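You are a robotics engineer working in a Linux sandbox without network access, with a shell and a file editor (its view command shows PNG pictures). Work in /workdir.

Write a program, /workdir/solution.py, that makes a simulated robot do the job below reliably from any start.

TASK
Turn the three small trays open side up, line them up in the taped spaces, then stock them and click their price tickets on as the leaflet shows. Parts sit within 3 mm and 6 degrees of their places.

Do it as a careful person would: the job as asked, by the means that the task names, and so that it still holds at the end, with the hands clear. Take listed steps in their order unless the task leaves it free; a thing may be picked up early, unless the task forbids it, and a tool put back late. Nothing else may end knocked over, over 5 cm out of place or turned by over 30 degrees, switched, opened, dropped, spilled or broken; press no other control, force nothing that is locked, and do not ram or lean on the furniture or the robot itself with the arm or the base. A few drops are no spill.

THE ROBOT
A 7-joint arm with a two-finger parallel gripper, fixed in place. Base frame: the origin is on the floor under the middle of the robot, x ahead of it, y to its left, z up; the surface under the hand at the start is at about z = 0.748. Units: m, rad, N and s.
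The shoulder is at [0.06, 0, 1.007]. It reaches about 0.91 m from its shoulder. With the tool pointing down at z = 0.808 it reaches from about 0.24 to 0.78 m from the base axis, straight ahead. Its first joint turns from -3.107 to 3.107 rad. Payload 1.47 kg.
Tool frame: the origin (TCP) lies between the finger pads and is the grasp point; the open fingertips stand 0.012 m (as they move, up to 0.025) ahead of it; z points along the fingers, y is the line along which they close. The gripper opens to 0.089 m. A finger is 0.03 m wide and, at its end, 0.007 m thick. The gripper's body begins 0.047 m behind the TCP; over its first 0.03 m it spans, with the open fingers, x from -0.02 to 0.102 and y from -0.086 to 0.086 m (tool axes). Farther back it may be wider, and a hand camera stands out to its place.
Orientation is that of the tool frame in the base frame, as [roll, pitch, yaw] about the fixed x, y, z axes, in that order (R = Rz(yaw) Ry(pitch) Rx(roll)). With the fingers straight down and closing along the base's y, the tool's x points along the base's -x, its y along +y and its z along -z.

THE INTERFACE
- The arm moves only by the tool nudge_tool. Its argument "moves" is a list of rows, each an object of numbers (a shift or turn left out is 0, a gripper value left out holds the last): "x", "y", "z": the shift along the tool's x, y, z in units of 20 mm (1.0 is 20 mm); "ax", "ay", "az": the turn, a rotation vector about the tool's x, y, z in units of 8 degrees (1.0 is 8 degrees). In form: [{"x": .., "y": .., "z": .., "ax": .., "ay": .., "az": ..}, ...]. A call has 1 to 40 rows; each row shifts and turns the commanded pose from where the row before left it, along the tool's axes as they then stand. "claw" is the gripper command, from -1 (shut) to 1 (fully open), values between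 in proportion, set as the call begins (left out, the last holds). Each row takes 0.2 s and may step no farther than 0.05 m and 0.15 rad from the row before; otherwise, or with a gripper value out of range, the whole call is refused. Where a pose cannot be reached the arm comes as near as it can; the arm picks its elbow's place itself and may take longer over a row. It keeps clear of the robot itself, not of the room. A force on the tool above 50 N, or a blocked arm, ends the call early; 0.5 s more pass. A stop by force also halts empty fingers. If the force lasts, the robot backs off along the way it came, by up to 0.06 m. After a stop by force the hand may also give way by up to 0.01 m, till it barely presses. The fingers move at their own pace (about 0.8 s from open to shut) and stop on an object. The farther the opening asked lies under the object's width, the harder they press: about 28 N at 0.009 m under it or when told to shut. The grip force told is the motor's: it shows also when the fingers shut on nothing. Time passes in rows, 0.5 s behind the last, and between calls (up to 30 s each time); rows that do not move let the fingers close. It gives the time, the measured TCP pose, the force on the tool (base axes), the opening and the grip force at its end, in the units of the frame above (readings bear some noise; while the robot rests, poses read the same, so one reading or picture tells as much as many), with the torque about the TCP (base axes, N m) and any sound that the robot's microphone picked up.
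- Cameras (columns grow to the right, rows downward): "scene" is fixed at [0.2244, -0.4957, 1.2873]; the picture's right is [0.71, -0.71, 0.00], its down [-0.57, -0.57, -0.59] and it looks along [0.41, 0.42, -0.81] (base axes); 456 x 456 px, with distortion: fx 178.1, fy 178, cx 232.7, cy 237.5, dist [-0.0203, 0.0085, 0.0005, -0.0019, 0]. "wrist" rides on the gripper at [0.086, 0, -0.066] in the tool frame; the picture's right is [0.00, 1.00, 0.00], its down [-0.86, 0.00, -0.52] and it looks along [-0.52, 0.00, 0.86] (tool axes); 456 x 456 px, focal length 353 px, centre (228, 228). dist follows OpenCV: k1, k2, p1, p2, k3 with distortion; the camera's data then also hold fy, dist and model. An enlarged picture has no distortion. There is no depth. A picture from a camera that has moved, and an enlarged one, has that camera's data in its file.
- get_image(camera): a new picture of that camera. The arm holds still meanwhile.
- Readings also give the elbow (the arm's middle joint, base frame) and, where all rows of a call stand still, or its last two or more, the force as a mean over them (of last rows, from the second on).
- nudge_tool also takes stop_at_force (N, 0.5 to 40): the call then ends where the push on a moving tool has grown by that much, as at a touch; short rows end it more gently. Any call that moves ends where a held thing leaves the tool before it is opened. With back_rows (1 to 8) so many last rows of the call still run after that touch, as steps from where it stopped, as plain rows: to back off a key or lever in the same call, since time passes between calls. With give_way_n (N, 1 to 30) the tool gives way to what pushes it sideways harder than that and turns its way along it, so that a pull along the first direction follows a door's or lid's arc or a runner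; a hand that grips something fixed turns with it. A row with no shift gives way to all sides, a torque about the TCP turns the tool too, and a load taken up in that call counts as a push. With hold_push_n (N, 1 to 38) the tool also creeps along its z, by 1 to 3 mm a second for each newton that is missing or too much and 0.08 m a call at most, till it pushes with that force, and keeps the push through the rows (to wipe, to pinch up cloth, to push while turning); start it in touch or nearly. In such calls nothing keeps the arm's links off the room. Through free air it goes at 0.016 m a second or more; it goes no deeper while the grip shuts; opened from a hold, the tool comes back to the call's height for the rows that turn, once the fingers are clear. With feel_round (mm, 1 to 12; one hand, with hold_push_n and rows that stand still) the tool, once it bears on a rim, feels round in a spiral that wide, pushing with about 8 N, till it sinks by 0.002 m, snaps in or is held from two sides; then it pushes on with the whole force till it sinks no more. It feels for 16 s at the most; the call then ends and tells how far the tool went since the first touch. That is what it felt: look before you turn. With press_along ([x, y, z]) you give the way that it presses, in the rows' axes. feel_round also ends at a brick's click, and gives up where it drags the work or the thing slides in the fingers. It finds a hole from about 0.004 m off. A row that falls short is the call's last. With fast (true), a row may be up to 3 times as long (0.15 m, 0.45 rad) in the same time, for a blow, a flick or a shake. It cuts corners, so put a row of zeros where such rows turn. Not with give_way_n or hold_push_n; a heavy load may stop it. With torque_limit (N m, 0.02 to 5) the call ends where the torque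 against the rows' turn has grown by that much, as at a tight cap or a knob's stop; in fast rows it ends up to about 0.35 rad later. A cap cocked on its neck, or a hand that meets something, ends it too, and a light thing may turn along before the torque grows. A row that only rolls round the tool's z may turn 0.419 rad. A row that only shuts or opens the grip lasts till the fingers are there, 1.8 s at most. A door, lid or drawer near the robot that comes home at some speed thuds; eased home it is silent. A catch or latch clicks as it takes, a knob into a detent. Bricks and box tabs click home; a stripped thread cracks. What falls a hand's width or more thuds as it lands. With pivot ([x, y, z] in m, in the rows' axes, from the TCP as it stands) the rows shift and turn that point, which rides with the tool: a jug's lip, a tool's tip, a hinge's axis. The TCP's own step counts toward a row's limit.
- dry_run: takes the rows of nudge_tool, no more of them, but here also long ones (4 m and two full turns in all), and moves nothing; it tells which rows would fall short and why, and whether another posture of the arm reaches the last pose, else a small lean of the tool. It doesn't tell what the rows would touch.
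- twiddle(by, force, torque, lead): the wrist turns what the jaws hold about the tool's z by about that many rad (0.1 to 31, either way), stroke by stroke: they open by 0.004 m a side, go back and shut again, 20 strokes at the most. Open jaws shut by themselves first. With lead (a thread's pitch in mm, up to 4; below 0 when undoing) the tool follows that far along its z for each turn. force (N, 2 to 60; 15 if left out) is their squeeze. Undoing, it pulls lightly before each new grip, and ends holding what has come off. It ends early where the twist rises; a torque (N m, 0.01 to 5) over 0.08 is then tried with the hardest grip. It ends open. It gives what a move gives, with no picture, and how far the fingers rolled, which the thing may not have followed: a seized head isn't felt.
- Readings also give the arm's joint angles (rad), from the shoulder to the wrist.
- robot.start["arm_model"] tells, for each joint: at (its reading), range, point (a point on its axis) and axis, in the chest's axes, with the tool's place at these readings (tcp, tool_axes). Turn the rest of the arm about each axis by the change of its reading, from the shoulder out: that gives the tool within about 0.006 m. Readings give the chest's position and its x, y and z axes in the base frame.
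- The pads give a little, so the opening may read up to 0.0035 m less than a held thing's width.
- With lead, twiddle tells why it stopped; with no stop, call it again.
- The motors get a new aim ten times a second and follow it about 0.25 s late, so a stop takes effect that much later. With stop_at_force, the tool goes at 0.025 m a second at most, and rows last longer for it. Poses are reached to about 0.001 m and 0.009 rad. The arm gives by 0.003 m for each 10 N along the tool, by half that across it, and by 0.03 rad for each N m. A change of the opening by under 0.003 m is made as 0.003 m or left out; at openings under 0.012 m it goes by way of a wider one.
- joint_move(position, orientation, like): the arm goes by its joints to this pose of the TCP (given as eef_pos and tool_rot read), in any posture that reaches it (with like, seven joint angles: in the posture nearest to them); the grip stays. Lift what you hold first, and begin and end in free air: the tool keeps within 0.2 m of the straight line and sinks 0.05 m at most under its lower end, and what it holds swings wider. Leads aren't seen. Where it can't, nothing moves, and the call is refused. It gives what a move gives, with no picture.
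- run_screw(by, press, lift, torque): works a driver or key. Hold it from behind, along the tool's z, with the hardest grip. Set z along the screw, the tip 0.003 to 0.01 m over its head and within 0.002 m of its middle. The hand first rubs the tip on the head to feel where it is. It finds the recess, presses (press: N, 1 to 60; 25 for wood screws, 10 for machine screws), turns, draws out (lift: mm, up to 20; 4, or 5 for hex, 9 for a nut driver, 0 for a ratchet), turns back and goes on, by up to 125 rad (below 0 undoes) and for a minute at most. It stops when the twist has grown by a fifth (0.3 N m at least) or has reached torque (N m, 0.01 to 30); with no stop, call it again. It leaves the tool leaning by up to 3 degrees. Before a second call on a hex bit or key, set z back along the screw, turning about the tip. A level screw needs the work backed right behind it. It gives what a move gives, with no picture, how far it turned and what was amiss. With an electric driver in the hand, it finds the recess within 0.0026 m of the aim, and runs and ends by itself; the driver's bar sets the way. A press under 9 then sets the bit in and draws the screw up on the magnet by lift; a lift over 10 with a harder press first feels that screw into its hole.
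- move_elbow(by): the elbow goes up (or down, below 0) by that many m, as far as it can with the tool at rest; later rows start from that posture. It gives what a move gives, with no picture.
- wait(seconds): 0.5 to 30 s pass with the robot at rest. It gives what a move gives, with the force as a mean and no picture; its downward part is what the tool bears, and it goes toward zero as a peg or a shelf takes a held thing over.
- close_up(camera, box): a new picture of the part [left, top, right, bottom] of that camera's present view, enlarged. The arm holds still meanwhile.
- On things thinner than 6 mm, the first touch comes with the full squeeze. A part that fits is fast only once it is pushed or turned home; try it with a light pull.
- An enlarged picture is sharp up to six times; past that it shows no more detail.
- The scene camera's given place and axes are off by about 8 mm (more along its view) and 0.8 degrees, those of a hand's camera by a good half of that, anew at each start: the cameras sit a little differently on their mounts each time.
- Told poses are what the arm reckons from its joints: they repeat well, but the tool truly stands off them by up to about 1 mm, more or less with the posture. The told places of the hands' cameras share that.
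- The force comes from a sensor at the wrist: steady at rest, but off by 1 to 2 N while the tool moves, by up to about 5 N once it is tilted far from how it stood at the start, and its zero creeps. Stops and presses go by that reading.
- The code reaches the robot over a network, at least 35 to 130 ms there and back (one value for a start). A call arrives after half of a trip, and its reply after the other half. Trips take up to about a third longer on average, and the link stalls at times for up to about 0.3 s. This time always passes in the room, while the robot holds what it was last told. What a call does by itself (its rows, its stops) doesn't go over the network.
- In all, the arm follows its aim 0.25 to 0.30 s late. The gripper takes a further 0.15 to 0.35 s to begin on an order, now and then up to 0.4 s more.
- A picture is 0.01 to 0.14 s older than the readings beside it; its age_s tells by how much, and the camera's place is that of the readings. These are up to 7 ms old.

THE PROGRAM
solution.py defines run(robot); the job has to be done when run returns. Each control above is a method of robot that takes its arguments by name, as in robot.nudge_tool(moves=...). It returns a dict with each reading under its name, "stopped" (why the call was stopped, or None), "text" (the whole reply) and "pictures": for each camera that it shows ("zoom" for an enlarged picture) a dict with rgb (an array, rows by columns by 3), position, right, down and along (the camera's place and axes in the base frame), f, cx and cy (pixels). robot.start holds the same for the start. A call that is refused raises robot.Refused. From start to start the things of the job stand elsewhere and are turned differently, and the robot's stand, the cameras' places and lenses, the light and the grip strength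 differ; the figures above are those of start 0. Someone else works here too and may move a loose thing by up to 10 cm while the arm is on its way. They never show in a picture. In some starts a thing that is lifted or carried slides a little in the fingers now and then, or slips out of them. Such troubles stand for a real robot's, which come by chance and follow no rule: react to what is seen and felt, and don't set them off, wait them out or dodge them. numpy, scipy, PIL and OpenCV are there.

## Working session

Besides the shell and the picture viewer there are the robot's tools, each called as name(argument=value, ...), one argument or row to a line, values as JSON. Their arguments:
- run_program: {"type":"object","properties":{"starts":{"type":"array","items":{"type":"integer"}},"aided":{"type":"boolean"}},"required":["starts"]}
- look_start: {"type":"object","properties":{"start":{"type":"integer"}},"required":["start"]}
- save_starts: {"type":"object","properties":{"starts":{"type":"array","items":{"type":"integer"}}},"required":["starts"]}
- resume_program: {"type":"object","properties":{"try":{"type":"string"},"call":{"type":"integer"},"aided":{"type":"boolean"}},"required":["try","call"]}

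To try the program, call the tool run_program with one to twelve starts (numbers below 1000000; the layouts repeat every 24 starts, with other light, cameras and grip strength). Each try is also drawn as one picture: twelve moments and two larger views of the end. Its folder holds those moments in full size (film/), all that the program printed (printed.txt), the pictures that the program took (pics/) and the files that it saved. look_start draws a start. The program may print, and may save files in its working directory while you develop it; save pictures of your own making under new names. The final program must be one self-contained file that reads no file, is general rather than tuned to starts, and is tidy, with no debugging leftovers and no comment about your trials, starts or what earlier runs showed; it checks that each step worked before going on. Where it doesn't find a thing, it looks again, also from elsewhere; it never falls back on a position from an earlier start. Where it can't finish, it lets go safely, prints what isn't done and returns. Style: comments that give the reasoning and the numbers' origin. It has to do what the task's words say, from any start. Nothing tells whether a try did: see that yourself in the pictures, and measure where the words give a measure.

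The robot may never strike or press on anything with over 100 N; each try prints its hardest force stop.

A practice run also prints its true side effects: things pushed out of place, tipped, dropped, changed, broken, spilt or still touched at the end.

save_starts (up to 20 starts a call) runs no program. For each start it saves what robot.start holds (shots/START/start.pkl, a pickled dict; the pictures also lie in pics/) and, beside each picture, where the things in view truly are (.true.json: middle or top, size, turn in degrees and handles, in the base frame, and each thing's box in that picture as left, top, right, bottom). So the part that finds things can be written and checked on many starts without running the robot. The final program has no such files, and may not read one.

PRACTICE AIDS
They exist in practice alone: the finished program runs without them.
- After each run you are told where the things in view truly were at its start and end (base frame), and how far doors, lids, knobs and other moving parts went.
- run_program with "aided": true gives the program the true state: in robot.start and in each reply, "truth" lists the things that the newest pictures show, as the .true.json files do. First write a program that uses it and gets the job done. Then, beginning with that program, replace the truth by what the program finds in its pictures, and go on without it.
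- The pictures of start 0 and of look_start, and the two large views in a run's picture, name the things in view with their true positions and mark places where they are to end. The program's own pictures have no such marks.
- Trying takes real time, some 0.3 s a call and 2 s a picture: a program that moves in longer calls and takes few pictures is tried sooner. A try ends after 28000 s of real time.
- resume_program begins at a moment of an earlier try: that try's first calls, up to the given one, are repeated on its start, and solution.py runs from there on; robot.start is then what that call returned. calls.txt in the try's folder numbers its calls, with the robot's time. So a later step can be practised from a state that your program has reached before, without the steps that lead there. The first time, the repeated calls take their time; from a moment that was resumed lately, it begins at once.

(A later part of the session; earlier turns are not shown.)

```bash
cd /workdir; cat src/i_mishaps.py; sed -n 296,316p src/b_vision.py; cat dev/build.sh; ls dev; cat runs/046_start4/printed.txt | head -20
```

```text
# ------------------------------------------- things that are out of reach, in the way or askew

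def any_grips(thing):
    """Grips from all sides, for a thing that lies anyhow."""
    if thing.kind == "carton":
        return [grip for quarters in range(4)
                for grip in carton_grips(thing, range(-90, 91, 15), (0, 0.03, -0.03), quarters)]
    grips = []
    for angle, depth in product(np.arange(0, 360, 20) * DEG, (0.010, 0.003)):
        cost, across, along = 200 * (0.010 - depth), turn(Y * angle) @ Z, turn(X * angle) @ Z
        for height in (0.005, 0.025, 0.042):
            grips += pinch(cost, TICKET_LENGTH, Z * height + depth * across, Y, across)
        for y in (0, 0.025, -0.025):
            for width, height in ((CARD, 0.038), (FOOT_WIDTH, FOOT_HEIGHT / 2)):
                grips += pinch(cost, width, np.array([0, y, height]) + depth * along, X, along)
    return grips


def set_aside(scene, thing, wanted=lambda goal: True):
    """A move that takes a thing to a free spot as it is, or None. One that is askew is let go
    just over the bench, and falls as it will."""
    if thing.state != "askew":
        grips = carton_grips(thing) if thing.kind == "carton" else ticket_grips(thing)
        move = plan_move(scene, thing, grips, free_goals(scene, thing, thing.state), wanted)
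        if move:
            return move
    middle, goals = apply(thing.body, thing.middle), []
    middle[2] = np.vstack(thing.parts())[:, 2].min()
    for over in (0.001, 0.008, 0.016):
        goals += [replace(goal, cost=goal.cost + 200 * over)
                  for goal in free_goals(scene, thing, "askew", shifted(thing.body, over * Z - middle))]
    return plan_move(scene, thing, any_grips(thing), goals, wanted)


def make_room(scene, solid, gap, *but):
    """Sets the nearest loose thing that is within `gap` of a solid down on a free spot."""
    for thing in sorted(scene.loose(*but), key=lambda thing: thing.solid.spacing(solid, gap)):
        if thing.solid.spacing(solid, gap) < gap:
            move = set_aside(scene, thing, lambda goal: goal.thing.solid.spacing(solid, 1) > gap + 0.02)
            if move:
                return carry(scene, move)
    raise Trouble("there is no room for the hand")


def press_and_slide(arm, start, end, force):
    """Presses the fingertips on what is at `start`, and takes it along by their friction."""
    arm.slide(shifted(start, 0.015 * Z))
    if arm.slide(shifted(start, 0.003 * Z), step=0.003, stop_at_force=5):
        raise Trouble("the fingers met something too early")
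    depth, free = 0.0, arm.force[2]
    for _ in range(4):      # the arm gives by 0.3 mm for each newton
        depth += min(0.003, 0.0003 * (1.6 * force - arm.force[2] + free))
        arm.slide(shifted(start, -depth * Z), step=0.003)
        LOG('pressed', depth * 1e3, (arm.tool - start)[:3, 3] * 1e3, arm.force)
        if arm.force[2] - free > force:
            break
    else:
        raise Trouble("the fingers found nothing to press on")
    arm.slide(shifted(end, -depth * Z), step=0.012)
    LOG('dragged', (arm.tool - end)[:3, 3] * 1e3, arm.force)
    arm.slide(shifted(end, 0.07 * Z))


def drag(scene, thing):
    """Slides a thing to where it is nearer or has more room. Gives whether there was a way."""
    arm, gap, others = scene.arm, 0.014, scene.walls + scene.solids(thing)
    if thing.state == "askew":
        return False
    raised = others + scene.plate_body if thing.place[2] < scene.plate[2, 3] - 0.005 else others

    def awkward(solid):
        radius = np.linalg.norm((solid.frames[0, :3, 3] - arm.model.shoulder)[:2])
        return 30 * max(0, abs(radius - 0.5) - 0.2) + 60 * (0.025 - solid.spacing(raised, 0.025))

    # The fingers press on a carton's top, on a lying ticket's card, or on a standing one's foot.
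    if thing.kind == "carton":
        spots = [(x, y, CARTON[thing.colour][2]) for x in (0, 0.03, -0.03) for y in (0, 0.010, -0.010)]
    else:
        spots = [(-CARD / 2, y, z) for y in (0, 0.02, -0.02) for z in (0.028, 0.040)] * (thing.state == "lying")
    trials, outward = [], scene.outward(thing.place)
    for azimuth, length in product(np.arange(0, 360, 30) * DEG, (0.03, 0.05, 0.08)):
        way = length * heading(yaw_of(thing.frame) + azimuth)
        swept = thing.solid.moved([pose(part * way) for part in (0.25, 0.5, 0.75, 1)])
        gain = awkward(thing.solid) - awkward(thing.solid.moved(pose(way))) - 5 * length
        level = all(scene.floor(point + way) == scene.floor(thing.place) for point in np.vstack(thing.parts()))
        if gain > 0.2 and level and swept.spacing(raised) > min(0.004, thing.solid.spacing(raised)):
            for spot, lean in product(spots, (0, 15, 30, 40, 50)):
                # A carton that is pulled across tips, unless the fingers press on its rear side.
                across = np.sin(azimuth) * (thing.kind == "carton")
                cost = lean / 60 + 15 * np.hypot(*spot[:2]) + abs(across) + 60 * across * spot[1] - gain
                trials.append((cost + scene.whim(), apply(thing.body, spot), way, lean * DEG))
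    for _, spot, way, lean in sorted(trials, key=lambda trial: trial[0]):
        z = leaned(-Z, outward, -lean)
        lower = np.cross(heading(outward + np.pi / 2), z) * FINGER_HALF * (lean > 0)    # their lower edge
        start = tool_pose(spot - lower - z * fingertip(gap), -heading(outward + np.pi / 2), z)
        end = shifted(start, way)
        path = [shifted(start, 0.07 * Z), start, shifted(start, way / 2), end, shifted(end, 0.07 * Z)]
        postures = scene.posture_for(path, hand(gap), scene.obstacles(thing), 0.002)
        if postures is not None and hand(gap).moved(start).spacing(thing.solid) > -0.002:
            LOG('DRAG', str(thing), 'way', way * 1e3, 'lean', lean / DEG, 'spot', apply(inverse(thing.body), spot) * 1e3)
            scene.travel(path[0], postures[0])
            arm.grip(gap)
            scene.renew(thing, replace(thing, frame=shifted(thing.frame, way), new=True))
            press_and_slide(arm, start, end, 3)
            scene.look(thing.place + way, 0.35)
            return True
    return False


def free_up(scene, thing):
    """For a thing that can't be moved as wanted: gets it, or else a neighbour, out of the way."""
    if not drag(scene, thing):
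        make_room(scene, thing.solid, 0.04, thing)


def right_up(scene, thing):
    """Takes a thing that is askew to a free spot. A carton is stood up there, or, if the hand
    can't turn it so far, on its end, from where it can be taken by any two sides."""
    move = None
    if thing.kind == "carton":
        grips, length = any_grips(thing), CARTON[thing.colour][0]
        ends = [pose(Z * length / 2, turn(Y * side * np.pi / 2)) @ pose(-thing.middle) for side in (1, -1)]
        can_lay = can_take(scene, carton_grips(thing, (-45, 45), (0.03, -0.03)), thing)
        move = (plan_move(scene, thing, grips, free_goals(scene, thing, "up"))
                or plan_move(scene, thing, grips, [goal for lie in ends for goal in free_goals(scene, thing, "askew", lie)], can_lay))
    move = move or set_aside(scene, thing)
    carry(scene, move) if move else free_up(scene, thing)


def clear_up(scene):
    """Finds what has slipped, and rights all that lies askew, from the top down."""
    lost, scene.taken = scene.taken, None
    if lost:
        scene.search(lost.colour, lambda: lost.kind not in scene.missing(lost.colour), scene.arm.tool[:3, 3])
    for _ in range(6):
        scene.make_sure([thing for thing in scene.loose() if thing.new])
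        askew = [thing for thing in scene.loose() if thing.state == "askew"]
        if not askew:
            return
        right_up(scene, max(askew, key=lambda thing: apply(thing.body, thing.middle)[2]))
    raise Trouble("something stays askew")
    for degrees in range(0, 360 if thing.state == "lying" else 180, step):
        parts = replace(thing, frame=flat(*thing.place, degrees * DEG)).parts()
        inside = view.draw(parts, (2 * half,) * 2, origin + slack * shrink, shrink)
        around = cv2.dilate(inside, band) - inside
        if hollow:
            inside -= cv2.erode(inside, band)
        kernel = np.float32(inside / max(inside.sum(), 1) - around / max(around.sum(), 1))
        _, top, _, at = cv2.minMaxLoc(cv2.matchTemplate(window, kernel, cv2.TM_CCORR))
        place = view.on_level(middle + (np.array(at) - slack) * shrink, (thing.place + rise)[2])
        best[degrees] = (top, replace(thing, frame=flat(*(place - rise), degrees * DEG)))
    first = max(best, key=lambda d: best[d][0])
    return [best[d] for d in (first, (first + 180) % 360) if d in best]


def cover(thing, view, others):
    """Of the thing's outline, filled: the share that the picture can show, and the share of that
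    which has the thing's colour."""
    inside = view.draw(thing.parts())
    whole = sum(cv2.contourArea(cv2.convexHull(np.float32(view.project(part))))
                for part in [np.vstack(thing.parts())])
    at = thing.outline(view)[0]
#!/bin/bash
# usage: build.sh [experiment.py]
cd /workdir; cat src/*.py dev/dbg.py $@ > solution.py; python -c "import ast;ast.parse(open('solution.py').read())"
ba.py
base.py
build.sh
col.py
dbg.py
e1.py
e2.py
e3.py
e3b.py
e4.py
ed.py
fake.py
kin.py
lf.py
lf2.py
lib.py
m1.py
m2.py
mont.py
mos.py
p1.py
p2.py
p3.py
p4.py
p5.py
p6.py
p7.py
pk.py
plates.py
q1.py
q10.py
q11.py
q12.py
q13.py
q14.py
q2.py
q3.py
q4.py
q5.py
q6.py
q7.py
q8.py
q9.py
r1.py
rect.py
saved.py
t1.py
t2.py
t3.py
x1.py
x2.py
x20.py
x21.py
x22.py
x3.py
x4.py
x5.py
x6.py
```

```bash
cd /workdir; dev/build.sh
```

```text
(no output)
```

run_program(
  starts=[0,1,2,4,5,6,13,14,15,16,17,18],
)

```text
start 0: the program ran to its end; ended at 1071 s after 707 calls; force stops 0; side effects: none; picture: runs/047_start0/film.png
truly, at the start (base frame, m): 
truly, at the end (base frame, m): small basket tray middle [0.401, 0.133, 0.786], turned -90.0 degrees; small basket tray middle [0.4, -0.105, 0.786], turned -90.0 degrees; small basket tray middle [0.4, -0.343, 0.786], turned -90.0 degrees; dish bar pack middle [0.4, 0.133, 0.779], turned 0.0 degrees; dish bar pack middle [0.401, 0.191, 0.779], turned 0.0 degrees; dish bar pack middle [0.401, 0.075, 0.779], turned 0.0 degrees; scrub pad pack middle [0.4, -0.105, 0.786], turned 0.0 degrees; scrub pad pack middle [0.4, -0.047, 0.786], turned 0.0 degrees; scrub pad pack middle [0.4, -0.164, 0.786], turned 180.0 degrees; laundry bar pack middle [0.401, -0.401, 0.782], turned -180.0 degrees; laundry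 bar pack middle [0.401, -0.344, 0.782], turned -180.0 degrees; laundry bar pack middle [0.4, -0.285, 0.782], turned 0.0 degrees; price ticket middle [0.275, 0.133, 0.781], turned -90.0 degrees; price ticket middle [0.275, -0.105, 0.781], turned -90.0 degrees; price ticket middle [0.275, -0.343, 0.781], turned -90.0 degrees
All done.

start 1: the program ran to its end; ended at 1135 s after 803 calls; force stops 0; side effects: none; picture: runs/047_start1/film.png
truly, at the start (base frame, m): 
truly, at the end (base frame, m): small basket tray middle [0.399, 0.233, 0.786], turned -90.0 degrees; small basket tray middle [0.4, -0.006, 0.786], turned -90.0 degrees; small basket tray middle [0.4, -0.242, 0.786], turned -90.0 degrees; scrub pad pack middle [0.4, -0.006, 0.786], turned 0.0 degrees; scrub pad pack middle [0.399, 0.053, 0.786], turned 0.0 degrees; scrub pad pack middle [0.4, -0.064, 0.786], turned -180.0 degrees; laundry bar pack middle [0.399, -0.301, 0.782], turned -180.0 degrees; laundry bar pack middle [0.4, -0.185, 0.782], turned -180.0 degrees; laundry bar pack middle [0.4, -0.242, 0.782], turned 0.0 degrees; price ticket middle [0.275, -0.005, 0.781], turned -90.0 degrees; price ticket middle [0.275, -0.243, 0.781], turned -90.0 degrees
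Trying to click the yellow ticket on: no place to look from.
Trying to click the yellow ticket on: no place to look from.
Trying to click the yellow ticket on: no place to look from.
All done.

start 2: the program ran to its end; ended at 2328 s after 1717 calls; force stops 0; side effects: row ticket laundry on the floor; picture: runs/047_start2/film.png
truly, at the start (base frame, m): 
truly, at the end (base frame, m): small basket tray middle [0.399, 0.233, 0.786], turned -90.0 degrees; small basket tray middle [0.4, -0.005, 0.786], turned -90.0 degrees; small basket tray middle [0.4, -0.242, 0.786], turned -90.0 degrees; dish bar pack middle [0.4, 0.176, 0.779], turned 180.0 degrees; dish bar pack middle [0.4, 0.292, 0.779], turned 0.0 degrees; dish bar pack middle [0.399, 0.234, 0.779], turned 180.0 degrees; scrub pad pack middle [0.399, -0.004, 0.786], turned 0.0 degrees; scrub pad pack middle [0.4, -0.062, 0.786], turned 180.0 degrees; scrub pad pack middle [0.399, 0.054, 0.786], turned 0.0 degrees; laundry bar pack middle [0.4, -0.3, 0.782], turned 180.0 degrees; laundry bar pack middle [0.399, -0.184, 0.782], turned 0.0 degrees; laundry bar pack middle [0.4, -0.241, 0.782], turned 0.0 degrees; price ticket middle [0.275, 0.233, 0.781], turned -90.0 degrees; price ticket middle [0.275, -0.005, 0.781], turned -90.0 degrees; price ticket middle [0.406, -0.677, 0.007], turned -37.0 degrees
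Trying to stock the green cartons: the held thing left the tool; the commanded pose is now the measured one.
While backing off: the arm fell short
Trying to stock the yellow cartons: the yellow carton met something over its place.
Trying to click the yellow ticket on: no place to look from.
Trying to click the yellow ticket on: no place to look from.
Trying to click the yellow ticket on: no place to look from.
Trying to click the blue ticket on: the held thing left the tool; the commanded pose is now the measured one.
While backing off: the arm fell short
Trying to click the blue ticket on: the blue ticket isn't to be found.
Trying to click the blue ticket on: the blue ticket isn't to be found.
Trying to click the blue ticket on: the blue ticket isn't to be found.
Trying to click the blue ticket on: the blue ticket isn't to be found.
Trying to click the blue ticket on: the blue ticket isn't to be found.
Trying to click the blue ticket on: the blue ticket isn't to be found.
Trying to click the blue ticket on: the blue ticket isn't to be found.
Trying to click the blue ticket on: the blue ticket isn't to be found.
Trying to click the blue ticket on: the blue ticket isn't to be found.
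Not done: click the blue ticket on; check the green cartons and their tray; check the yellow cartons and their tray; check the blue cartons and their tray.

start 4: the program ran to its end; ended at 1275 s after 866 calls; force stops 0; side effects: none; picture: runs/047_start4/film.png
truly, at the start (base frame, m): 
truly, at the end (base frame, m): small basket tray middle [0.401, 0.333, 0.786], turned -90.0 degrees; small basket tray middle [0.401, 0.095, 0.786], turned -90.0 degrees; small basket tray middle [0.401, -0.143, 0.786], turned -90.0 degrees; dish bar pack middle [0.401, 0.274, 0.779], turned 0.0 degrees; dish bar pack middle [0.401, 0.332, 0.779], turned 0.0 degrees; dish bar pack middle [0.401, 0.391, 0.779], turned 0.0 degrees; scrub pad pack middle [0.402, 0.095, 0.786], turned 0.0 degrees; scrub pad pack middle [0.401, 0.037, 0.786], turned 0.0 degrees; scrub pad pack middle [0.402, 0.153, 0.786], turned 0.0 degrees; laundry bar pack middle [0.401, -0.201, 0.782], turned 0.0 degrees; laundry bar pack middle [0.4, -0.085, 0.782], turned 0.0 degrees; laundry bar pack middle [0.4, -0.143, 0.782], turned 0.0 degrees; price ticket middle [0.275, 0.333, 0.781], turned -90.0 degrees; price ticket middle [0.275, 0.095, 0.781], turned -90.0 degrees; price ticket middle [0.275, -0.143, 0.781], turned -90.0 degrees
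Trying to slide the tray for the yellow cartons to where it is turned: the tray doesn't slide to where it is to be turned.
All done.

start 5: the program ran to its end; ended at 1315 s after 928 calls; force stops 0; side effects: none; picture: runs/047_start5/film.png
truly, at the start (base frame, m): 
truly, at the end (base frame, m): small basket tray middle [0.401, 0.084, 0.786], turned -90.0 degrees; small basket tray middle [0.4, -0.154, 0.786], turned -90.0 degrees; small basket tray middle [0.399, -0.393, 0.786], turned -91.0 degrees; dish bar pack middle [0.401, 0.083, 0.779], turned 0.0 degrees; dish bar pack middle [0.401, 0.026, 0.779], turned 0.0 degrees; dish bar pack middle [0.401, 0.142, 0.779], turned 0.0 degrees; scrub pad pack middle [0.401, -0.155, 0.786], turned 0.0 degrees; scrub pad pack middle [0.399, -0.097, 0.786], turned 0.0 degrees; scrub pad pack middle [0.4, -0.213, 0.786], turned 0.0 degrees; laundry bar pack middle [0.399, -0.335, 0.782], turned -180.0 degrees; laundry bar pack middle [0.399, -0.451, 0.782], turned -1.0 degrees; laundry bar pack middle [0.399, -0.393, 0.782], turned 0.0 degrees; price ticket middle [0.275, 0.083, 0.781], turned -90.0 degrees; price ticket middle [0.275, -0.393, 0.781], turned -90.0 degrees
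Trying to stock the blue cartons: the held thing left the tool; the commanded pose is now the measured one.
While backing off: the arm fell short
All done.

start 6: the program ran to its end; ended at 2203 s after 1508 calls; force stops 0; side effects: none; picture: runs/047_start6/film.png
truly, at the start (base frame, m): 
truly, at the end (base frame, m): small basket tray middle [0.402, 0.233, 0.786], turned -90.0 degrees; small basket tray middle [0.401, -0.004, 0.786], turned -90.0 degrees; small basket tray middle [0.401, -0.242, 0.786], turned -90.0 degrees; dish bar pack middle [0.4, 0.234, 0.779], turned 0.0 degrees; dish bar pack middle [0.401, 0.176, 0.779], turned 0.0 degrees; dish bar pack middle [0.4, 0.291, 0.779], turned 180.0 degrees; scrub pad pack middle [0.401, -0.005, 0.786], turned 0.0 degrees; scrub pad pack middle [0.4, 0.054, 0.786], turned 0.0 degrees; scrub pad pack middle [0.401, -0.062, 0.786], turned 0.0 degrees; laundry bar pack middle [0.605, 0.035, 0.763], turned 30.0 degrees; laundry bar pack middle [0.604, -0.085, 0.763], turned 30.0 degrees; laundry bar pack middle [0.57, -0.205, 0.763], turned -150.0 degrees; price ticket middle [0.275, 0.233, 0.781], turned -90.0 degrees; price ticket middle [0.275, -0.005, 0.781], turned -90.0 degrees; price ticket middle [0.306, -0.24, 0.763], turned -90.0 degrees
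Trying to stock the green cartons: the green carton met something over its place.
Trying to stock the blue cartons: stopped in row 5: the held thing left the tool; the commanded pose is now the measured one.
While backing off: stopped in row 1: the held thing left the tool; the commanded pose is now the measured one
Trying to click the blue ticket on: the arm fell short.
Trying to click the blue ticket on: the blue ticket isn't where it was.
Trying to click the blue ticket on: the blue ticket isn't where it was.
Trying to click the blue ticket on: the blue ticket isn't where it was.
Trying to click the blue ticket on: the blue ticket isn't where it was.
Trying to click the blue ticket on: there is no room for the hand.
Trying to click the blue ticket on: there is no room for the hand.
Trying to click the blue ticket on: there is no room for the hand.
Trying to click the blue ticket on: there is no room for the hand.
Trying to click the blue ticket on: there is no room for the hand.
Not done: click the blue ticket on; check the green cartons and their tray; check the yellow cartons and their tray; check the blue cartons and their tray.

start 13: the program ran to its end; ended at 1017 s after 713 calls; force stops 0; side effects: none; picture: runs/047_start13/film.png
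truly, at the start (base frame, m): 
truly, at the end (base frame, m): small basket tray middle [0.401, 0.232, 0.786], turned -89.0 degrees; small basket tray middle [0.401, -0.005, 0.786], turned -90.0 degrees; small basket tray middle [0.4, -0.244, 0.786], turned -90.0 degrees; dish bar pack middle [0.4, 0.29, 0.779], turned -180.0 degrees; dish bar pack middle [0.401, 0.232, 0.779], turned 0.0 degrees; dish bar pack middle [0.401, 0.175, 0.779], turned 1.0 degrees; scrub pad pack middle [0.401, -0.006, 0.786], turned 0.0 degrees; scrub pad pack middle [0.401, 0.052, 0.786], turned -180.0 degrees; scrub pad pack middle [0.402, -0.064, 0.786], turned 0.0 degrees; laundry bar pack middle [0.4, -0.186, 0.782], turned -180.0 degrees; laundry bar pack middle [0.4, -0.245, 0.782], turned -180.0 degrees; laundry bar pack middle [0.4, -0.302, 0.782], turned -180.0 degrees; price ticket middle [0.275, 0.233, 0.781], turned -90.0 degrees; price ticket middle [0.275, -0.005, 0.781], turned -90.0 degrees; price ticket middle [0.275, -0.243, 0.781], turned -90.0 degrees; leaflet middle [0.766, -0.005, 0.873], turned -89.0 degrees
Trying to click the yellow ticket on: no place to look from.
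Trying to click the yellow ticket on: no place to look from.
All done.

start 14: the program ran to its end; ended at 1109 s after 741 calls; force stops 0; side effects: none; picture: runs/047_start14/film.png
truly, at the start (base frame, m): 
truly, at the end (base frame, m): small basket tray middle [0.401, 0.132, 0.786], turned -90.0 degrees; small basket tray middle [0.4, -0.105, 0.786], turned -90.0 degrees; small basket tray middle [0.4, -0.343, 0.786], turned -90.0 degrees; dish bar pack middle [0.401, 0.191, 0.779], turned 0.0 degrees; scrub pad pack middle [0.4, -0.104, 0.786], turned 0.0 degrees; scrub pad pack middle [0.4, -0.162, 0.786], turned 0.0 degrees; laundry bar pack middle [0.401, -0.402, 0.782], turned 0.0 degrees; laundry bar pack middle [0.401, -0.345, 0.782], turned 1.0 degrees; laundry bar pack middle [0.4, -0.286, 0.782], turned 0.0 degrees; price ticket middle [0.275, -0.105, 0.781], turned -90.0 degrees; price ticket middle [0.275, -0.343, 0.781], turned -90.0 degrees
Trying to stock the green cartons: the fingers met something at the green carton.
All done.

start 15: the program ran to its end; ended at 1317 s after 897 calls; force stops 0; side effects: none; picture: runs/047_start15/film.png
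truly, at the start (base frame, m): 
truly, at the end (base frame, m): small basket tray middle [0.399, 0.184, 0.786], turned -90.0 degrees; small basket tray middle [0.4, -0.056, 0.786], turned -90.0 degrees; small basket tray middle [0.401, -0.293, 0.786], turned -90.0 degrees; dish bar pack middle [0.399, 0.241, 0.779], turned 0.0 degrees; dish bar pack middle [0.399, 0.126, 0.779], turned 0.0 degrees; dish bar pack middle [0.4, 0.184, 0.779], turned 0.0 degrees; scrub pad pack middle [0.401, -0.055, 0.786], turned 0.0 degrees; scrub pad pack middle [0.4, 0.003, 0.786], turned -180.0 degrees; scrub pad pack middle [0.4, -0.113, 0.786], turned 180.0 degrees; laundry bar pack middle [0.401, -0.235, 0.782], turned -180.0 degrees; laundry bar pack middle [0.401, -0.294, 0.782], turned 0.0 degrees; laundry bar pack middle [0.4, -0.351, 0.782], turned 0.0 degrees; price ticket middle [0.275, 0.183, 0.781], turned -90.0 degrees; price ticket middle [0.275, -0.055, 0.781], turned -90.0 degrees; price ticket middle [0.275, -0.293, 0.781], turned -90.0 degrees
Trying to stock the blue cartons: stopped in row 5: the held thing left the tool; the commanded pose is now the measured one.
Trying to click the blue ticket on: the blue ticket doesn't find its studs.
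All done.

start 16: the program ran to its end; ended at 148 s after 92 calls; force stops 0; side effects: none; picture: runs/047_start16/film.png
truly, at the start (base frame, m): 
truly, at the end (base frame, m): 
Trying to slide the tray for the green cartons to where it is turned: the fingers found nothing to press on.
Trying to slide the tray for the green cartons to where it is turned: the tray's end can't be reached.
Trying to slide the tray for the green cartons to where it is turned: the tray's end can't be reached.
Trying to slide the tray for the green cartons to where it is turned: the tray's end can't be reached.
Trying to slide the tray for the green cartons to where it is turned: the tray's end can't be reached.
Trying to slide the tray for the green cartons to where it is turned: the tray's end can't be reached.
Trying to slide the tray for the green cartons to where it is turned: the tray's end can't be reached.
Trying to slide the tray for the green cartons to where it is turned: the tray's end can't be reached.
Trying to slide the tray for the green cartons to where it is turned: the tray's end can't be reached.
Trying to slide the tray for the green cartons to where it is turned: the tray's end can't be reached.
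Not done: slide the tray for the green cartons to where it is turned; slide the tray for the blue cartons to where it is turned; slide the tray for the yellow cartons to where it is turned; turn the tray for the yellow cartons; turn the tray for the green cartons; turn the tray for the blue cartons; line up the tray for the green cartons; line up the tray for the yellow cartons; line up the tray for the blue cartons; stock the green cartons; stock the yellow cartons; stock the blue cartons; click the green ticket on; click the yellow ticket on; click the blue ticket on; check the green cartons and their tray; check the yellow cartons and their tray; check the blue cartons and their tray.

start 17: the program ran to its end; ended at 1216 s after 853 calls; force stops 0; side effects: none; picture: runs/047_start17/film.png
truly, at the start (base frame, m): 
truly, at the end (base frame, m): small basket tray middle [0.451, 0.182, 0.786], turned -90.0 degrees; small basket tray middle [0.451, -0.055, 0.786], turned -90.0 degrees; small basket tray middle [0.45, -0.294, 0.786], turned -90.0 degrees; scrub pad pack middle [0.45, -0.055, 0.786], turned 0.0 degrees; scrub pad pack middle [0.45, -0.114, 0.786], turned 0.0 degrees; scrub pad pack middle [0.45, 0.003, 0.786], turned -180.0 degrees; laundry bar pack middle [0.45, -0.352, 0.782], turned -180.0 degrees; laundry bar pack middle [0.45, -0.235, 0.782], turned 0.0 degrees; laundry bar pack middle [0.45, -0.294, 0.782], turned 0.0 degrees; price ticket middle [0.325, 0.183, 0.781], turned -90.0 degrees; price ticket middle [0.325, -0.055, 0.781], turned -90.0 degrees; price ticket middle [0.325, -0.293, 0.781], turned -90.0 degrees
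Trying to stock the green cartons: stopped in row 5: the held thing left the tool; the commanded pose is now the measured one.
Trying to stock the green cartons: stopped in row 5: the held thing left the tool; the commanded pose is now the measured one.
Trying to click the green ticket on: stopped in row 5: the held thing left the tool; the commanded pose is now the measured one.
All done.

start 18: the program ran to its end; ended at 237 s after 149 calls; force stops 0; side effects: none; picture: runs/047_start18/film.png
truly, at the start (base frame, m): 
truly, at the end (base frame, m): 
Trying to turn the tray for the blue cartons: the tray's rim can't be reached.
Trying to turn the tray for the blue cartons: the tray's rim can't be reached.
Trying to turn the tray for the blue cartons: the tray's rim can't be reached.
Trying to turn the tray for the blue cartons: the tray's rim can't be reached.
Trying to turn the tray for the blue cartons: the tray's rim can't be reached.
Trying to turn the tray for the blue cartons: the tray's rim can't be reached.
Trying to turn the tray for the blue cartons: the tray's rim can't be reached.
Trying to turn the tray for the blue cartons: the tray's rim can't be reached.
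Trying to turn the tray for the blue cartons: the tray's rim can't be reached.
Trying to turn the tray for the blue cartons: the tray's rim can't be reached.
Not done: turn the tray for the blue cartons; line up the tray for the green cartons; line up the tray for the yellow cartons; line up the tray for the blue cartons; stock the green cartons; stock the yellow cartons; stock the blue cartons; click the green ticket on; click the yellow ticket on; click the blue ticket on; check the green cartons and their tray; check the yellow cartons and their tray; check the blue cartons and their tray.
```

```bash
cd /workdir; cut -c1-220 runs/047_start16/log.txt | head -40; echo; cut -c1-220 runs/047_start18/log.txt | head -50
```

```text
[0 t0 cpu0] STEP find the plate
[30 t38 cpu13] STEP look over the bench
[42 t63 cpu16] STEP slide the tray for the green cartons to where it is turned
[44 t66 cpu16] seen green down [-6.4 44.1  0. ] 1.95 1.0 1 0.0
[48 t72 cpu16] pressed 2.88 [ 0.2  0.2 -2.1] [0.  0.2 0.2]
[49 t73 cpu16] pressed 5.67 [ 0.3 -0.1 -5.4] [0.1 0.1 0.2]
[50 t74 cpu16] pressed 8.46 [ 0.1  0.4 -7.2] [-0.4 -0.4  1.8]
[51 t75 cpu16] pressed 10.77 [-0.1  1.4 -7.8] [-0.6  0.1  3.4]
[51 t75 cpu16] PRINT Trying to slide the tray for the green cartons to where it is turned: the fingers found nothing to press on.
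[52 t78 cpu16] STEP slide the tray for the green cartons to where it is turned
[62 t90 cpu28] seen green down [-47.2  97.   -8. ] 3.51 1.0 4 3.44
[64 t102 cpu28] seen green down [-47.3  97.1  -8. ] 3.48 1.0 1 3.44
[64 t102 cpu28] PRINT Trying to slide the tray for the green cartons to where it is turned: the tray's end can't be reached.
[65 t105 cpu28] STEP slide the tray for the green cartons to where it is turned
[67 t107 cpu28] seen green down [-47.   96.7  -8. ] 3.49 1.0 1 3.44
[67 t107 cpu28] PRINT Trying to slide the tray for the green cartons to where it is turned: the tray's end can't be reached.
[68 t110 cpu28] STEP slide the tray for the green cartons to where it is turned
[71 t114 cpu28] seen green down [-47.3  96.9  -8. ] 3.53 1.0 1 3.44
[71 t114 cpu28] PRINT Trying to slide the tray for the green cartons to where it is turned: the tray's end can't be reached.
[72 t117 cpu28] STEP slide the tray for the green cartons to where it is turned
[74 t118 cpu28] seen green down [-47.3  96.9  -8. ] 3.46 1.0 1 3.44
[74 t118 cpu28] PRINT Trying to slide the tray for the green cartons to where it is turned: the tray's end can't be reached.
[75 t121 cpu28] STEP slide the tray for the green cartons to where it is turned
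[77 t123 cpu28] seen green down [-47.3  96.7  -8. ] 3.44 1.0 1 3.44
[77 t123 cpu28] PRINT Trying to slide the tray for the green cartons to where it is turned: the tray's end can't be reached.
[78 t126 cpu28] STEP slide the tray for the green cartons to where it is turned
[80 t128 cpu29] seen green down [-47.   96.9  -8. ] 3.45 1.0 1 3.44
[80 t128 cpu29] PRINT Trying to slide the tray for the green cartons to where it is turned: the tray's end can't be reached.
[81 t130 cpu29] STEP slide the tray for the green cartons to where it is turned
[83 t132 cpu29] seen green down [-47.  97.  -8.] 3.5 1.0 1 3.44
[83 t132 cpu29] PRINT Trying to slide the tray for the green cartons to where it is turned: the tray's end can't be reached.
[84 t134 cpu29] STEP slide the tray for the green cartons to where it is turned
[86 t136 cpu29] seen green down [-47.3  96.6  -8. ] 3.48 1.0 1 3.44
[86 t136 cpu29] PRINT Trying to slide the tray for the green cartons to where it is turned: the tray's end can't be reached.
[87 t139 cpu29] STEP slide the tray for the green cartons to where it is turned
[91 t145 cpu29] seen green down [-47.3  96.9  -8. ] 3.47 1.0 1 3.44
[91 t145 cpu29] PRINT Trying to slide the tray for the green cartons to where it is turned: the tray's end can't be reached.
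[92 t148 cpu29] PRINT Not done: slide the tray for the green cartons to where it is turned; slide the tray for the blue cartons to where it is turned; slide the tray for the yellow cartons to where it is turned; turn the

[0 t0 cpu0] STEP find the plate
[27 t35 cpu13] STEP look over the bench
[39 t62 cpu17] STEP slide the tray for the green cartons to where it is turned
[41 t65 cpu17] seen green down [-2.6 55.4  0. ] -2.35 1.0 1 0.0
[45 t71 cpu17] pressed 2.88 [0.3 0.2 0.5] [-1.4 -0.8  5.5]
[46 t72 cpu17] pressed 4.14 [0.4 0.2 0.4] [-1. -1.  7.]
[47 t74 cpu17] dragged [ 1.4  2.1 -0. ] [1.2 2.2 5.5]
[50 t76 cpu17] seen green down [-29.5  11.8   0. ] 1.22 0.98 1 0.0
[50 t76 cpu17] STEP slide the tray for the blue cartons to where it is turned
[52 t80 cpu17] seen blue down [  6.1 -36.1   0. ] -9.11 0.95 1 0.0
[56 t86 cpu17] pressed 2.88 [ 0.2 -0.1  0.2] [-1.1  0.6  4.5]
[57 t87 cpu17] pressed 4.44 [ 0.6 -0.4  0.1] [-1.9  1.2  6.5]
[58 t88 cpu17] dragged [ 2.  -1.7  0.4] [ 1.4 -1.7  4.8]
[61 t91 cpu17] seen blue down [-29.4 -12.3   0. ] 1.01 0.92 1 0.0
[61 t91 cpu18] STEP slide the tray for the yellow cartons to where it is turned
[63 t93 cpu18] seen yellow down [-6.3  3.1  0. ] 13.16 1.0 1 0.0
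[67 t99 cpu18] pressed 2.88 [ 0.4 -0.   0.5] [-1.8 -0.1  5.8]
[68 t100 cpu18] pressed 4.02 [ 0.5 -0.   0.5] [-1.3  0.6  7.6]
[69 t101 cpu18] dragged [ 2.1 -0.5  0.3] [ 1.1 -0.6  6.3]
[73 t106 cpu18] seen yellow down [-29.4  -0.3   0. ] 0.79 0.95 1 0.0
[73 t106 cpu18] STEP turn the tray for the yellow cartons
[75 t107 cpu18] seen yellow down [-29.4  -0.4   0. ] 0.84 0.94 1 0.0
[82 t124 cpu18] levered tool [445.6 -56.2 920.3] err [-0.2  0.1  0.1] F [ 0.4  0.1 -0.4] gap 88.9
[86 t130 cpu18] lifted tool [469.4 -55.9 935.7] err [-0.1  0.   0.2] F [ 0.4  0.3 -1.3] gap 2.8
[87 t133 cpu18] above tool [421.9 -55.  904.9] err [-0.2  0.5  0.2] F [ 0.4  0.1 -0.9] gap 2.8
[89 t137 cpu18] down tool [422.3 -55.2 820.9] err [0. 0. 0.] F [ 0.9 -0.2  1.3] gap 3.2
[94 t143 cpu18] seen yellow up [-0.5 -0.9  0. ] -0.07 0.96 1 0.0
[94 t143 cpu19] STEP turn the tray for the green cartons
[96 t145 cpu19] seen green down [-29.6  11.6   0. ] 1.25 0.98 1 0.0
[102 t160 cpu19] levered tool [445.3 194.  919.9] err [-0.3  0.5 -0.3] F [ 0.5  0.2 -0.3] gap 88.6
[106 t167 cpu19] lifted tool [469.  194.3 936.1] err [-0.3  0.2  0.6] F [ 0.3  0.5 -1.1] gap 2.8
[107 t170 cpu19] above tool [421.4 182.4 904.8] err [-0.7 -0.1  0.1] F [ 0.3  0.2 -0.9] gap 2.8
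[109 t173 cpu19] down tool [421.9 182.6 820.5] err [0. 0. 0.] F [-0.5  0.3  1.8] gap 3.2
[115 t182 cpu19] seen green up [-0.4 -0.3  0. ] -0.07 0.94 1 0.0
[115 t182 cpu19] STEP turn the tray for the blue cartons
[117 t185 cpu19] seen blue down [-29.2 -12.4   0. ] 1.02 0.91 1 0.0
[117 t185 cpu19] PRINT Trying to turn the tray for the blue cartons: the tray's rim can't be reached.
[118 t188 cpu19] STEP turn the tray for the blue cartons
[120 t190 cpu19] seen blue down [-29.2 -12.3   0. ] 0.99 0.92 1 0.0
[120 t190 cpu19] PRINT Trying to turn the tray for the blue cartons: the tray's rim can't be reached.
[121 t192 cpu19] STEP turn the tray for the blue cartons
[124 t196 cpu19] seen blue down [-29.3 -12.3   0. ] 0.97 0.92 1 0.0
[124 t196 cpu20] PRINT Trying to turn the tray for the blue cartons: the tray's rim can't be reached.
[125 t199 cpu20] STEP turn the tray for the blue cartons
[127 t200 cpu20] seen blue down [-29.4 -12.7   0. ] 1.05 0.9 1 0.0
[127 t200 cpu20] PRINT Trying to turn the tray for the blue cartons: the tray's rim can't be reached.
[128 t203 cpu20] STEP turn the tray for the blue cartons
[130 t205 cpu20] seen blue down [-29.3 -12.4   0. ] 0.99 0.92 1 0.0
[130 t205 cpu20] PRINT Trying to turn the tray for the blue cartons: the tray's rim can't be reached.
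[131 t208 cpu20] STEP turn the tray for the blue cartons
```

```bash
cd /workdir; grep -n -v "press \|hover" runs/047_start2/log.txt | cut -c1-240 | sed -n '/click the blue/,$p' | head -40
```

```text
308:[840 t1207 cpu48] STEP click the blue ticket on
309:[849 t1216 cpu48] examine blue ticket [0.46, 1.0, 0.64] [ 312.8 -313.7  -16. ]
310:[849 t1216 cpu48] examined blue ticket lying 1.0 [ 312.7 -312.7  -16. ] z [-0.9 -0.3 -0.2] x [ 0.2  0.1 -1. ]
311:[849 t1216 cpu49] MOVE ticket blue lying -> up cost 2.33 grip 0.12 tilt 52.0 49.31 open 88.7 88.7 rooms 0.44 0.26 from [ 312.7 -312.7  -16. ] to [-110. -510.  -16.]
313:[856 t1229 cpu49] shut tool [ 709.3 -316.7  764.4] err [-0.3  0.8 -0.3] F [0.1 0.6 0.3] gap 70.0
314:[858 t1232 cpu49] lifted tool [ 709.5 -316.6  848.5] err [-0.1  0.9 -1.2] F [ 0.4  0.7 -0.6] gap 70.0
315:[861 t1237 cpu49] STOPPED joint_move the held thing left the tool; the commanded pose is now the measured one
316:[861 t1237 cpu49] PRINT Trying to click the blue ticket on: the held thing left the tool; the commanded pose is now the measured one.
317:[862 t1240 cpu49] SOUND ['thud']
318:[862 t1240 cpu49] PRINT While backing off: the arm fell short
319:[862 t1240 cpu49] STEP click the blue ticket on
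320:[938 t1326 cpu51] examine blue carton [0.97] [  -0.8 -179.7    3. ]
321:[938 t1326 cpu51] barcode blue [ 0.  -0.1 -2.5]
322:[938 t1326 cpu51] examined blue carton up 0.97 [  -0.5 -179.4    3. ] z [0. 0. 1.] x [ 1. -0.  0.]
323:[1017 t1430 cpu54] PRINT Trying to click the blue ticket on: the blue ticket isn't to be found.
324:[1018 t1433 cpu54] STEP click the blue ticket on
325:[1029 t1448 cpu54] examine blue carton [0.82] [  -0.7 -179.3    3. ]
326:[1036 t1457 cpu57] tumbled [('c', 0.82), ('c', 0.82), ('c', 0.82), ('c', 0.82), ('c', 0.82), ('t', 0.48), ('t', 0.48), ('t', 0.48), ('t', 0.48), ('t', 0.48)] [0.84, 0.84, 0.84, 0.85, 0.84]
327:[1036 t1457 cpu57] barcode blue [ 0.  -0.1 -2.6]
328:[1036 t1457 cpu57] examined blue carton up 0.79 [  -0.9 -179.6    3. ] z [0. 0. 1.] x [1. 0. 0.]
329:[1113 t1555 cpu59] PRINT Trying to click the blue ticket on: the blue ticket isn't to be found.
330:[1114 t1558 cpu59] STEP click the blue ticket on
331:[1124 t1573 cpu59] examine blue carton [0.95] [  -1.3 -179.8    3. ]
332:[1124 t1573 cpu59] barcode blue [ 0.  -0.1 -2.6]
333:[1124 t1573 cpu59] examined blue carton up 0.95 [  -0.7 -178.6    3. ] z [0. 0. 1.] x [1. 0. 0.]
334:[1205 t1679 cpu62] PRINT Trying to click the blue ticket on: the blue ticket isn't to be found.
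335:[1206 t1681 cpu62] STEP click the blue ticket on
336:[1282 t1777 cpu65] PRINT Trying to click the blue ticket on: the blue ticket isn't to be found.
337:[1283 t1780 cpu65] STEP click the blue ticket on
338:[1293 t1792 cpu65] examine yellow carton [0.97] [-1.1 59.1  3. ]
339:[1293 t1792 cpu65] barcode yellow [ 0.  -0.2 -2.6]
340:[1293 t1792 cpu65] examined yellow carton up 0.97 [-1.1 58.6  3. ] z [0. 0. 1.] x [ 1. -0.  0.]
341:[1304 t1807 cpu65] examine blue carton [0.95] [  -0.9 -179.6    3. ]
342:[1304 t1807 cpu65] barcode blue [ 0.  -0.2 -2.5]
343:[1304 t1807 cpu65] examined blue carton up 0.95 [  -0.6 -179.     3. ] z [0. 0. 1.] x [1. 0. 0.]
344:[1378 t1902 cpu68] PRINT Trying to click the blue ticket on: the blue ticket isn't to be found.
345:[1379 t1906 cpu68] STEP click the blue ticket on
346:[1454 t1992 cpu70] PRINT Trying to click the blue ticket on: the blue ticket isn't to be found.
347:[1455 t1995 cpu70] STEP click the blue ticket on
348:[1536 t2098 cpu73] PRINT Trying to click the blue ticket on: the blue ticket isn't to be found.
```

```bash
cd /workdir; grep -n -v "press \|hover\|barcode" runs/047_start6/log.txt | cut -c1-250 | sed -n '/stock the blue/,$p' | head -90
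```

```text
145:[446 t694 cpu33] STEP stock the blue cartons
146:[448 t696 cpu33] seen blue up [0.3 0.1 0. ] 0.03 0.95 1 0.0
147:[448 t696 cpu33] stock blue []
148:[451 t700 cpu34] MOVE carton blue up -> up cost 0.3 grip 0.0 tilt 0.0 0.0 open 64.0 64.0 rooms 0.11 0.19 from [256.1 317.3 -16. ] to [   0.2 -238.     3. ]
150:[457 t710 cpu34] shut tool [657.5 312.1 789.3] err [ 0.2 -0.5 -0.5] F [1.  0.8 0.2] gap 40.0
151:[459 t713 cpu34] lifted tool [657.  312.1 873.6] err [-0.3 -0.5 -1.2] F [ 0.8  0.2 -2.4] gap 40.0
152:[464 t725 cpu34] put tool [ 400.6 -242.5  809.4] err [-0.3 -0.   0.1] F [ 0.7  0.2 -2.2] gap 40.0
153:[470 t732 cpu34] seen blue up [0.4 0.4 0. ] 0.01 0.93 1 0.0
154:[470 t732 cpu34] stock blue [(array([-0.5,  0.4]), 0.1, 1.0)]
155:[473 t738 cpu35] MOVE carton blue up -> up cost 2.68 grip 0.0 tilt 0.0 0.0 open 64.0 43.6 rooms 0.11 2.57 from [200.5 404.3 -16. ] to [   0.2 -179.8    3. ]
157:[479 t749 cpu35] shut tool [601.7 399.8 789.6] err [-0.   0.2 -0.2] F [0.7 0.  0.9] gap 40.0
158:[481 t752 cpu35] lifted tool [601.6 400.2 874.9] err [-0.1  0.6  0.1] F [ 0.2  0.2 -2.3] gap 40.0
159:[486 t762 cpu35] put tool [ 401.6 -184.1  809.1] err [ 0.6  0.2 -0.2] F [ 0.6  0.3 -2.3] gap 40.0
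160:[497 t776 cpu35] examine blue carton [1.0] [215.3 483.1 -16. ]
162:[497 t776 cpu35] examined blue carton up 1.0 [215.5 482.6 -16. ] z [0. 0. 1.] x [ 1.  -0.1  0. ]
163:[500 t780 cpu35] seen blue up [0.3 0.6 0. ] 0.01 0.98 1 0.0
164:[500 t780 cpu35] stock blue [(array([-0.6,  0.6]), 0.1, 1.0), (array([1. , 0.3]), 0.1, 1.0)]
165:[503 t785 cpu36] MOVE carton blue up -> up cost 2.96 grip 0.5 tilt 12.0 12.0 open 64.0 43.6 rooms 0.15 2.32 from [215.  482.9 -16. ] to [   0.1 -295.7    3. ]
167:[510 t797 cpu36] shut tool [614.1 477.9 789.7] err [ 0.6 -0.5  0.4] F [1.  0.6 0.3] gap 40.0
168:[512 t800 cpu36] STOPPED nudge_tool stopped in row 5: the held thing left the tool; the commanded pose is now the measured one
169:[512 t800 cpu36] PRINT Trying to stock the blue cartons: stopped in row 5: the held thing left the tool; the commanded pose is now the measured one.
170:[513 t801 cpu36] STOPPED nudge_tool stopped in row 1: the held thing left the tool; the commanded pose is now the measured one
171:[513 t801 cpu36] PRINT While backing off: stopped in row 1: the held thing left the tool; the commanded pose is now the measured one
172:[513 t801 cpu36] STEP stock the blue cartons
173:[523 t812 cpu36] examine blue carton [0.99] [219.5 484.2 -16. ]
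175:[523 t812 cpu36] examined blue carton up 0.99 [219.3 484.4 -16. ] z [0. 0. 1.] x [1.  0.1 0. ]
176:[526 t816 cpu36] seen blue up [0.8 0.1 0. ] -0.02 0.88 1 0.0
177:[526 t816 cpu37] stock blue [(array([-0.4,  0.4]), 0.1, 1.0), (array([1.3, 0.2]), 0.1, 0.98)]
178:[529 t820 cpu37] MOVE carton blue up -> up cost 3.33 grip 0.56 tilt 12.0 12.0 open 64.0 43.6 rooms 0.13 2.32 from [218.9 485.1 -16. ] to [   0.4 -295.9    3. ]
180:[535 t830 cpu37] shut tool [617.9 479.6 790.1] err [ 0.5 -0.5  0.8] F [ 0.3 -0.4  0.9] gap 40.0
181:[537 t833 cpu37] lifted tool [617.7 480.3 874.7] err [0.3 0.2 0.4] F [ 0.4  0.3 -3. ] gap 40.0
182:[543 t846 cpu37] put tool [ 404.2 -300.6  809.5] err [ 0.3 -0.2  0.7] F [ 0.8  0.2 -2.7] gap 40.0
183:[550 t855 cpu37] seen blue up [0.6 0.6 0. ] 0.03 0.97 1 0.0
184:[550 t855 cpu37] stock blue [(array([-0.3,  0.9]), 0.4, 0.99), (array([1.2, 0.3]), 0.1, 1.0), (array([2.3, 0.6]), 0.0, 0.99)]
185:[550 t855 cpu38] MOVE carton blue up -> up cost 4.35 grip 0.0 tilt 0.0 0.0 open 43.6 43.6 rooms 2.23 2.12 from [   2.6 -295.1    3. ] to [   0.3 -295.7    3. ]
187:[557 t866 cpu38] shut tool [ 403.3 -300.1  809. ] err [ 0.  -0.5  0.2] F [0.3 0.  0.3] gap 40.0
188:[558 t868 cpu38] put tool [ 400.3 -300.7  809.1] err [-0.7 -0.5 -0.2] F [0.2 0.3 0.1] gap 40.0
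189:[565 t876 cpu38] seen blue up [0.4 0.8 0. ] 0.02 0.97 1 0.0
190:[565 t876 cpu38] stock blue [(array([-0.4,  0.9]), 0.4, 0.99), (array([1.1, 0.4]), 0.2, 1.0), (array([-0.4,  0.7]), 0.2, 0.99)]
191:[565 t876 cpu38] STEP click the green ticket on
192:[576 t887 cpu38] examine green ticket [0.4, 0.93, 0.63] [ 323.7 -248.2  -16. ]
193:[576 t887 cpu38] examined green ticket lying 0.93 [ 323.7 -248.1  -16. ] z [ 0.6 -0.8 -0.2] x [-0.1  0.2 -1. ]
194:[576 t887 cpu45] MOVE ticket green lying -> lying cost 7.55 grip 2.55 tilt 31.87 31.87 open 33.0 33.0 rooms 2.33 2.18 from [ 323.7 -248.1  -16. ] to [ 170. -200.  -16.]
196:[585 t909 cpu45] shut tool [ 706.1 -248.5  781.9] err [-0.2  0.5 -0.6] F [-0.2  0.6  0.9] gap 9.2
197:[587 t912 cpu45] lifted tool [ 715.5 -262.4  865.4] err [-0.5  0.2 -0.4] F [ 0.3  0.4 -0.1] gap 8.9
198:[591 t920 cpu45] put tool [ 556.8 -216.7  783.7] err [-0.2  0.4  0.7] F [ 0.5  0.5 -0.1] gap 8.9
199:[606 t938 cpu45] examine green ticket [0.45, 0.95, 0.66] [ 171.2 -199.7  -16. ]
200:[606 t938 cpu45] examined green ticket lying 0.95 [ 171.3 -199.6  -16. ] z [ 1.   0.  -0.2] x [-0.2 -0.  -1. ]
201:[606 t938 cpu45] MOVE ticket green lying -> up cost 3.35 grip 0.88 tilt 36.0 65.31 open 88.7 88.7 rooms 0.64 0.47 from [ 171.3 -199.6  -16. ] to [-110. -510.  -16.]
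203:[614 t952 cpu46] shut tool [ 574.9 -204.7  765. ] err [ 1.3 -0.4 -0.1] F [ 0.5  0.3 -0.1] gap 70.1
204:[616 t956 cpu46] lifted tool [ 574.2 -204.5  850.3] err [ 0.6 -0.2  0.2] F [ 0.7  0.1 -0.3] gap 70.1
205:[622 t967 cpu46] put tool [ 272.1 -514.4  767.6] err [0. 0. 0.] F [0.  0.4 0.7] gap 70.1
206:[635 t980 cpu46] examine green ticket [1.0, 0.34, 0.37] [-109.5 -509.7  -16. ]
207:[635 t980 cpu46] examined green ticket up 1.0 [-109.6 -509.4  -16. ] z [0. 0. 1.] x [ 1. -0.  0.]
208:[635 t980 cpu46] MOVE ticket green up -> up cost 2.49 grip 0.0 tilt 0.0 0.0 open 28.0 28.0 rooms 1.21 1.27 from [-109.6 -509.4  -16. ] to [-124.3  238.     0. ]
210:[642 t992 cpu46] shut tool [ 290.5 -514.2  774.5] err [-0.4 -0.3  0.2] F [0.8 0.4 0.4] gap 4.0
211:[644 t995 cpu46] lifted tool [ 291.1 -514.   858.9] err [ 0.2 -0.1 -0.4] F [0.4 0.3 0. ] gap 4.0
236:[680 t1032 cpu46] SOUND ['snap']
238:[682 t1034 cpu46] pull [-1.7 -0.9  0.1] [0. 0. 0.] [ 3.   3.1 -7.2] None
239:[683 t1035 cpu46] put tool [275.1 232.7 790.4] err [0. 0. 0.] F [0.6 0.6 0.2] gap 4.0
240:[697 t1052 cpu46] REFUSED [ 0.7 -0.4  0.9  2.6 -0.3  1.2  1.7] [ 0.7 -0.4  1.1  2.6 -0.5  1.2  2.7]
241:[703 t1061 cpu47] examine green ticket [0.82, 0.39, 0.4] [-125.   237.5    0. ]
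242:[710 t1071 cpu49] tumbled [('t', 0.94), ('t', 0.94), ('t', 0.94), ('t', 0.94), ('t', 0.94)] [0.89, 0.89, 0.89, 0.89, 0.89]
243:[710 t1071 cpu49] examined green ticket up 0.88 [-125.1  237.8    0. ] z [0. 0. 1.] x [-1. -0.  0.]
244:[710 t1071 cpu49] STEP click the yellow ticket on
245:[720 t1086 cpu50] examine yellow ticket [0.26, 0.93, 0.57] [ 234.8 -457.9  -16. ]
246:[720 t1086 cpu50] examined yellow ticket lying 0.93 [ 234.7 -456.8  -16. ] z [-0.4 -0.9 -0.2] x [ 0.1  0.2 -1. ]
247:[720 t1086 cpu60] MOVE ticket yellow lying -> lying cost 7.29 grip 2.02 tilt 18.71 18.71 open 33.0 33.0 rooms 2.27 2.19 from [ 234.7 -456.8  -16. ] to [ 170. -200.  -16.]
249:[727 t1108 cpu60] shut tool [ 636.4 -446.3  780.7] err [ 1.2 -0.1 -0.7] F [0.3 0.6 0.7] gap 9.2
250:[729 t1111 cpu60] lifted tool [ 628.3 -461.3  864.2] err [ 0.1  0.  -0.5] F [0.5 0.6 0.2] gap 9.2
251:[734 t1120 cpu60] put tool [ 555.5 -203.8  781.3] err [ 0.  -0.6 -0.6] F [0.6 0.5 0.3] gap 8.9
252:[748 t1137 cpu60] examine yellow ticket [0.34, 0.97, 0.59] [ 170.1 -199.9  -16. ]
253:[748 t1137 cpu60] examined yellow ticket lying 0.97 [ 169.5 -199.9  -16. ] z [ 0.8 -0.5 -0.2] x [-0.2  0.1 -1. ]
254:[748 t1137 cpu60] MOVE ticket yellow lying -> up cost 3.28 grip 1.38 tilt 28.0 59.31 open 88.7 88.7 rooms 0.26 0.24 from [ 169.5 -199.9  -16. ] to [ 170. -200.  -16.]
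256:[756 t1151 cpu61] shut tool [ 570.8 -204.7  764.9] err [ 0.8 -0.3  0.2] F [0.7 0.5 0.6] gap 70.1
257:[758 t1154 cpu61] lifted tool [ 570.2 -204.6  850.2] err [ 0.2 -0.2  0.5] F [ 0.5  0.6 -0.3] gap 70.1
258:[763 t1165 cpu61] put tool [ 576.8 -194.3  768.4] err [0. 0. 0.] F [ 0.8 -0.1  0.7] gap 70.1
259:[777 t1182 cpu61] examine yellow ticket [1.0, 0.34, 0.33] [ 170.6 -199.6  -16. ]
260:[777 t1182 cpu61] examined yellow ticket up 1.0 [ 170.6 -199.5  -16. ] z [0. 0. 1.] x [-0.5 -0.9  0. ]
261:[777 t1182 cpu61] MOVE ticket yellow up -> up cost 3.2 grip 0.0 tilt 0.0 0.0 open 28.0 28.0 rooms 1.13 2.07 from [ 170.6 -199.5  -16. ] to [-124.3    0.     0. ]
263:[783 t1192 cpu61] shut tool [ 572.2 -204.   775.3] err [0.9 0.2 1. ] F [1.6 0.4 2.5] gap 4.0
264:[785 t1195 cpu61] lifted tool [ 571.2 -204.5  858.7] err [-0.1 -0.3 -0.6] F [0.6 0.3 0.2] gap 4.0
277:[803 t1213 cpu61] SOUND ['snap']
279:[805 t1215 cpu61] pull [-1.5 -1.6  0.7] [-0.1  0.   0. ] [ 4.7  0.5 -9.1] None
280:[806 t1216 cpu61] put tool [275.1  -6.1 791. ] err [ 0.  -0.1  0. ] F [ 0.8  0.3 -0.5] gap 4.0
281:[815 t1225 cpu61] REFUSED [ 0.2 -0.5  0.3  2.6 -0.3  1.4  2.4] [-0.9 -1.   0.6  2.7  0.5  1.6  2.7]
282:[820 t1233 cpu61] examine yellow ticket [0.99, 0.36, 0.35] [-125.    0.    0.]
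283:[820 t1233 cpu61] examined yellow ticket up 0.99 [-125.1   -0.1    0. ] z [0. 0. 1.] x [-1. -0.  0.]
284:[820 t1233 cpu61] STEP click the blue ticket on
285:[829 t1242 cpu62] examine blue ticket [0.3, 1.0, 0.66] [ 226.5 -316.5  -16. ]
```

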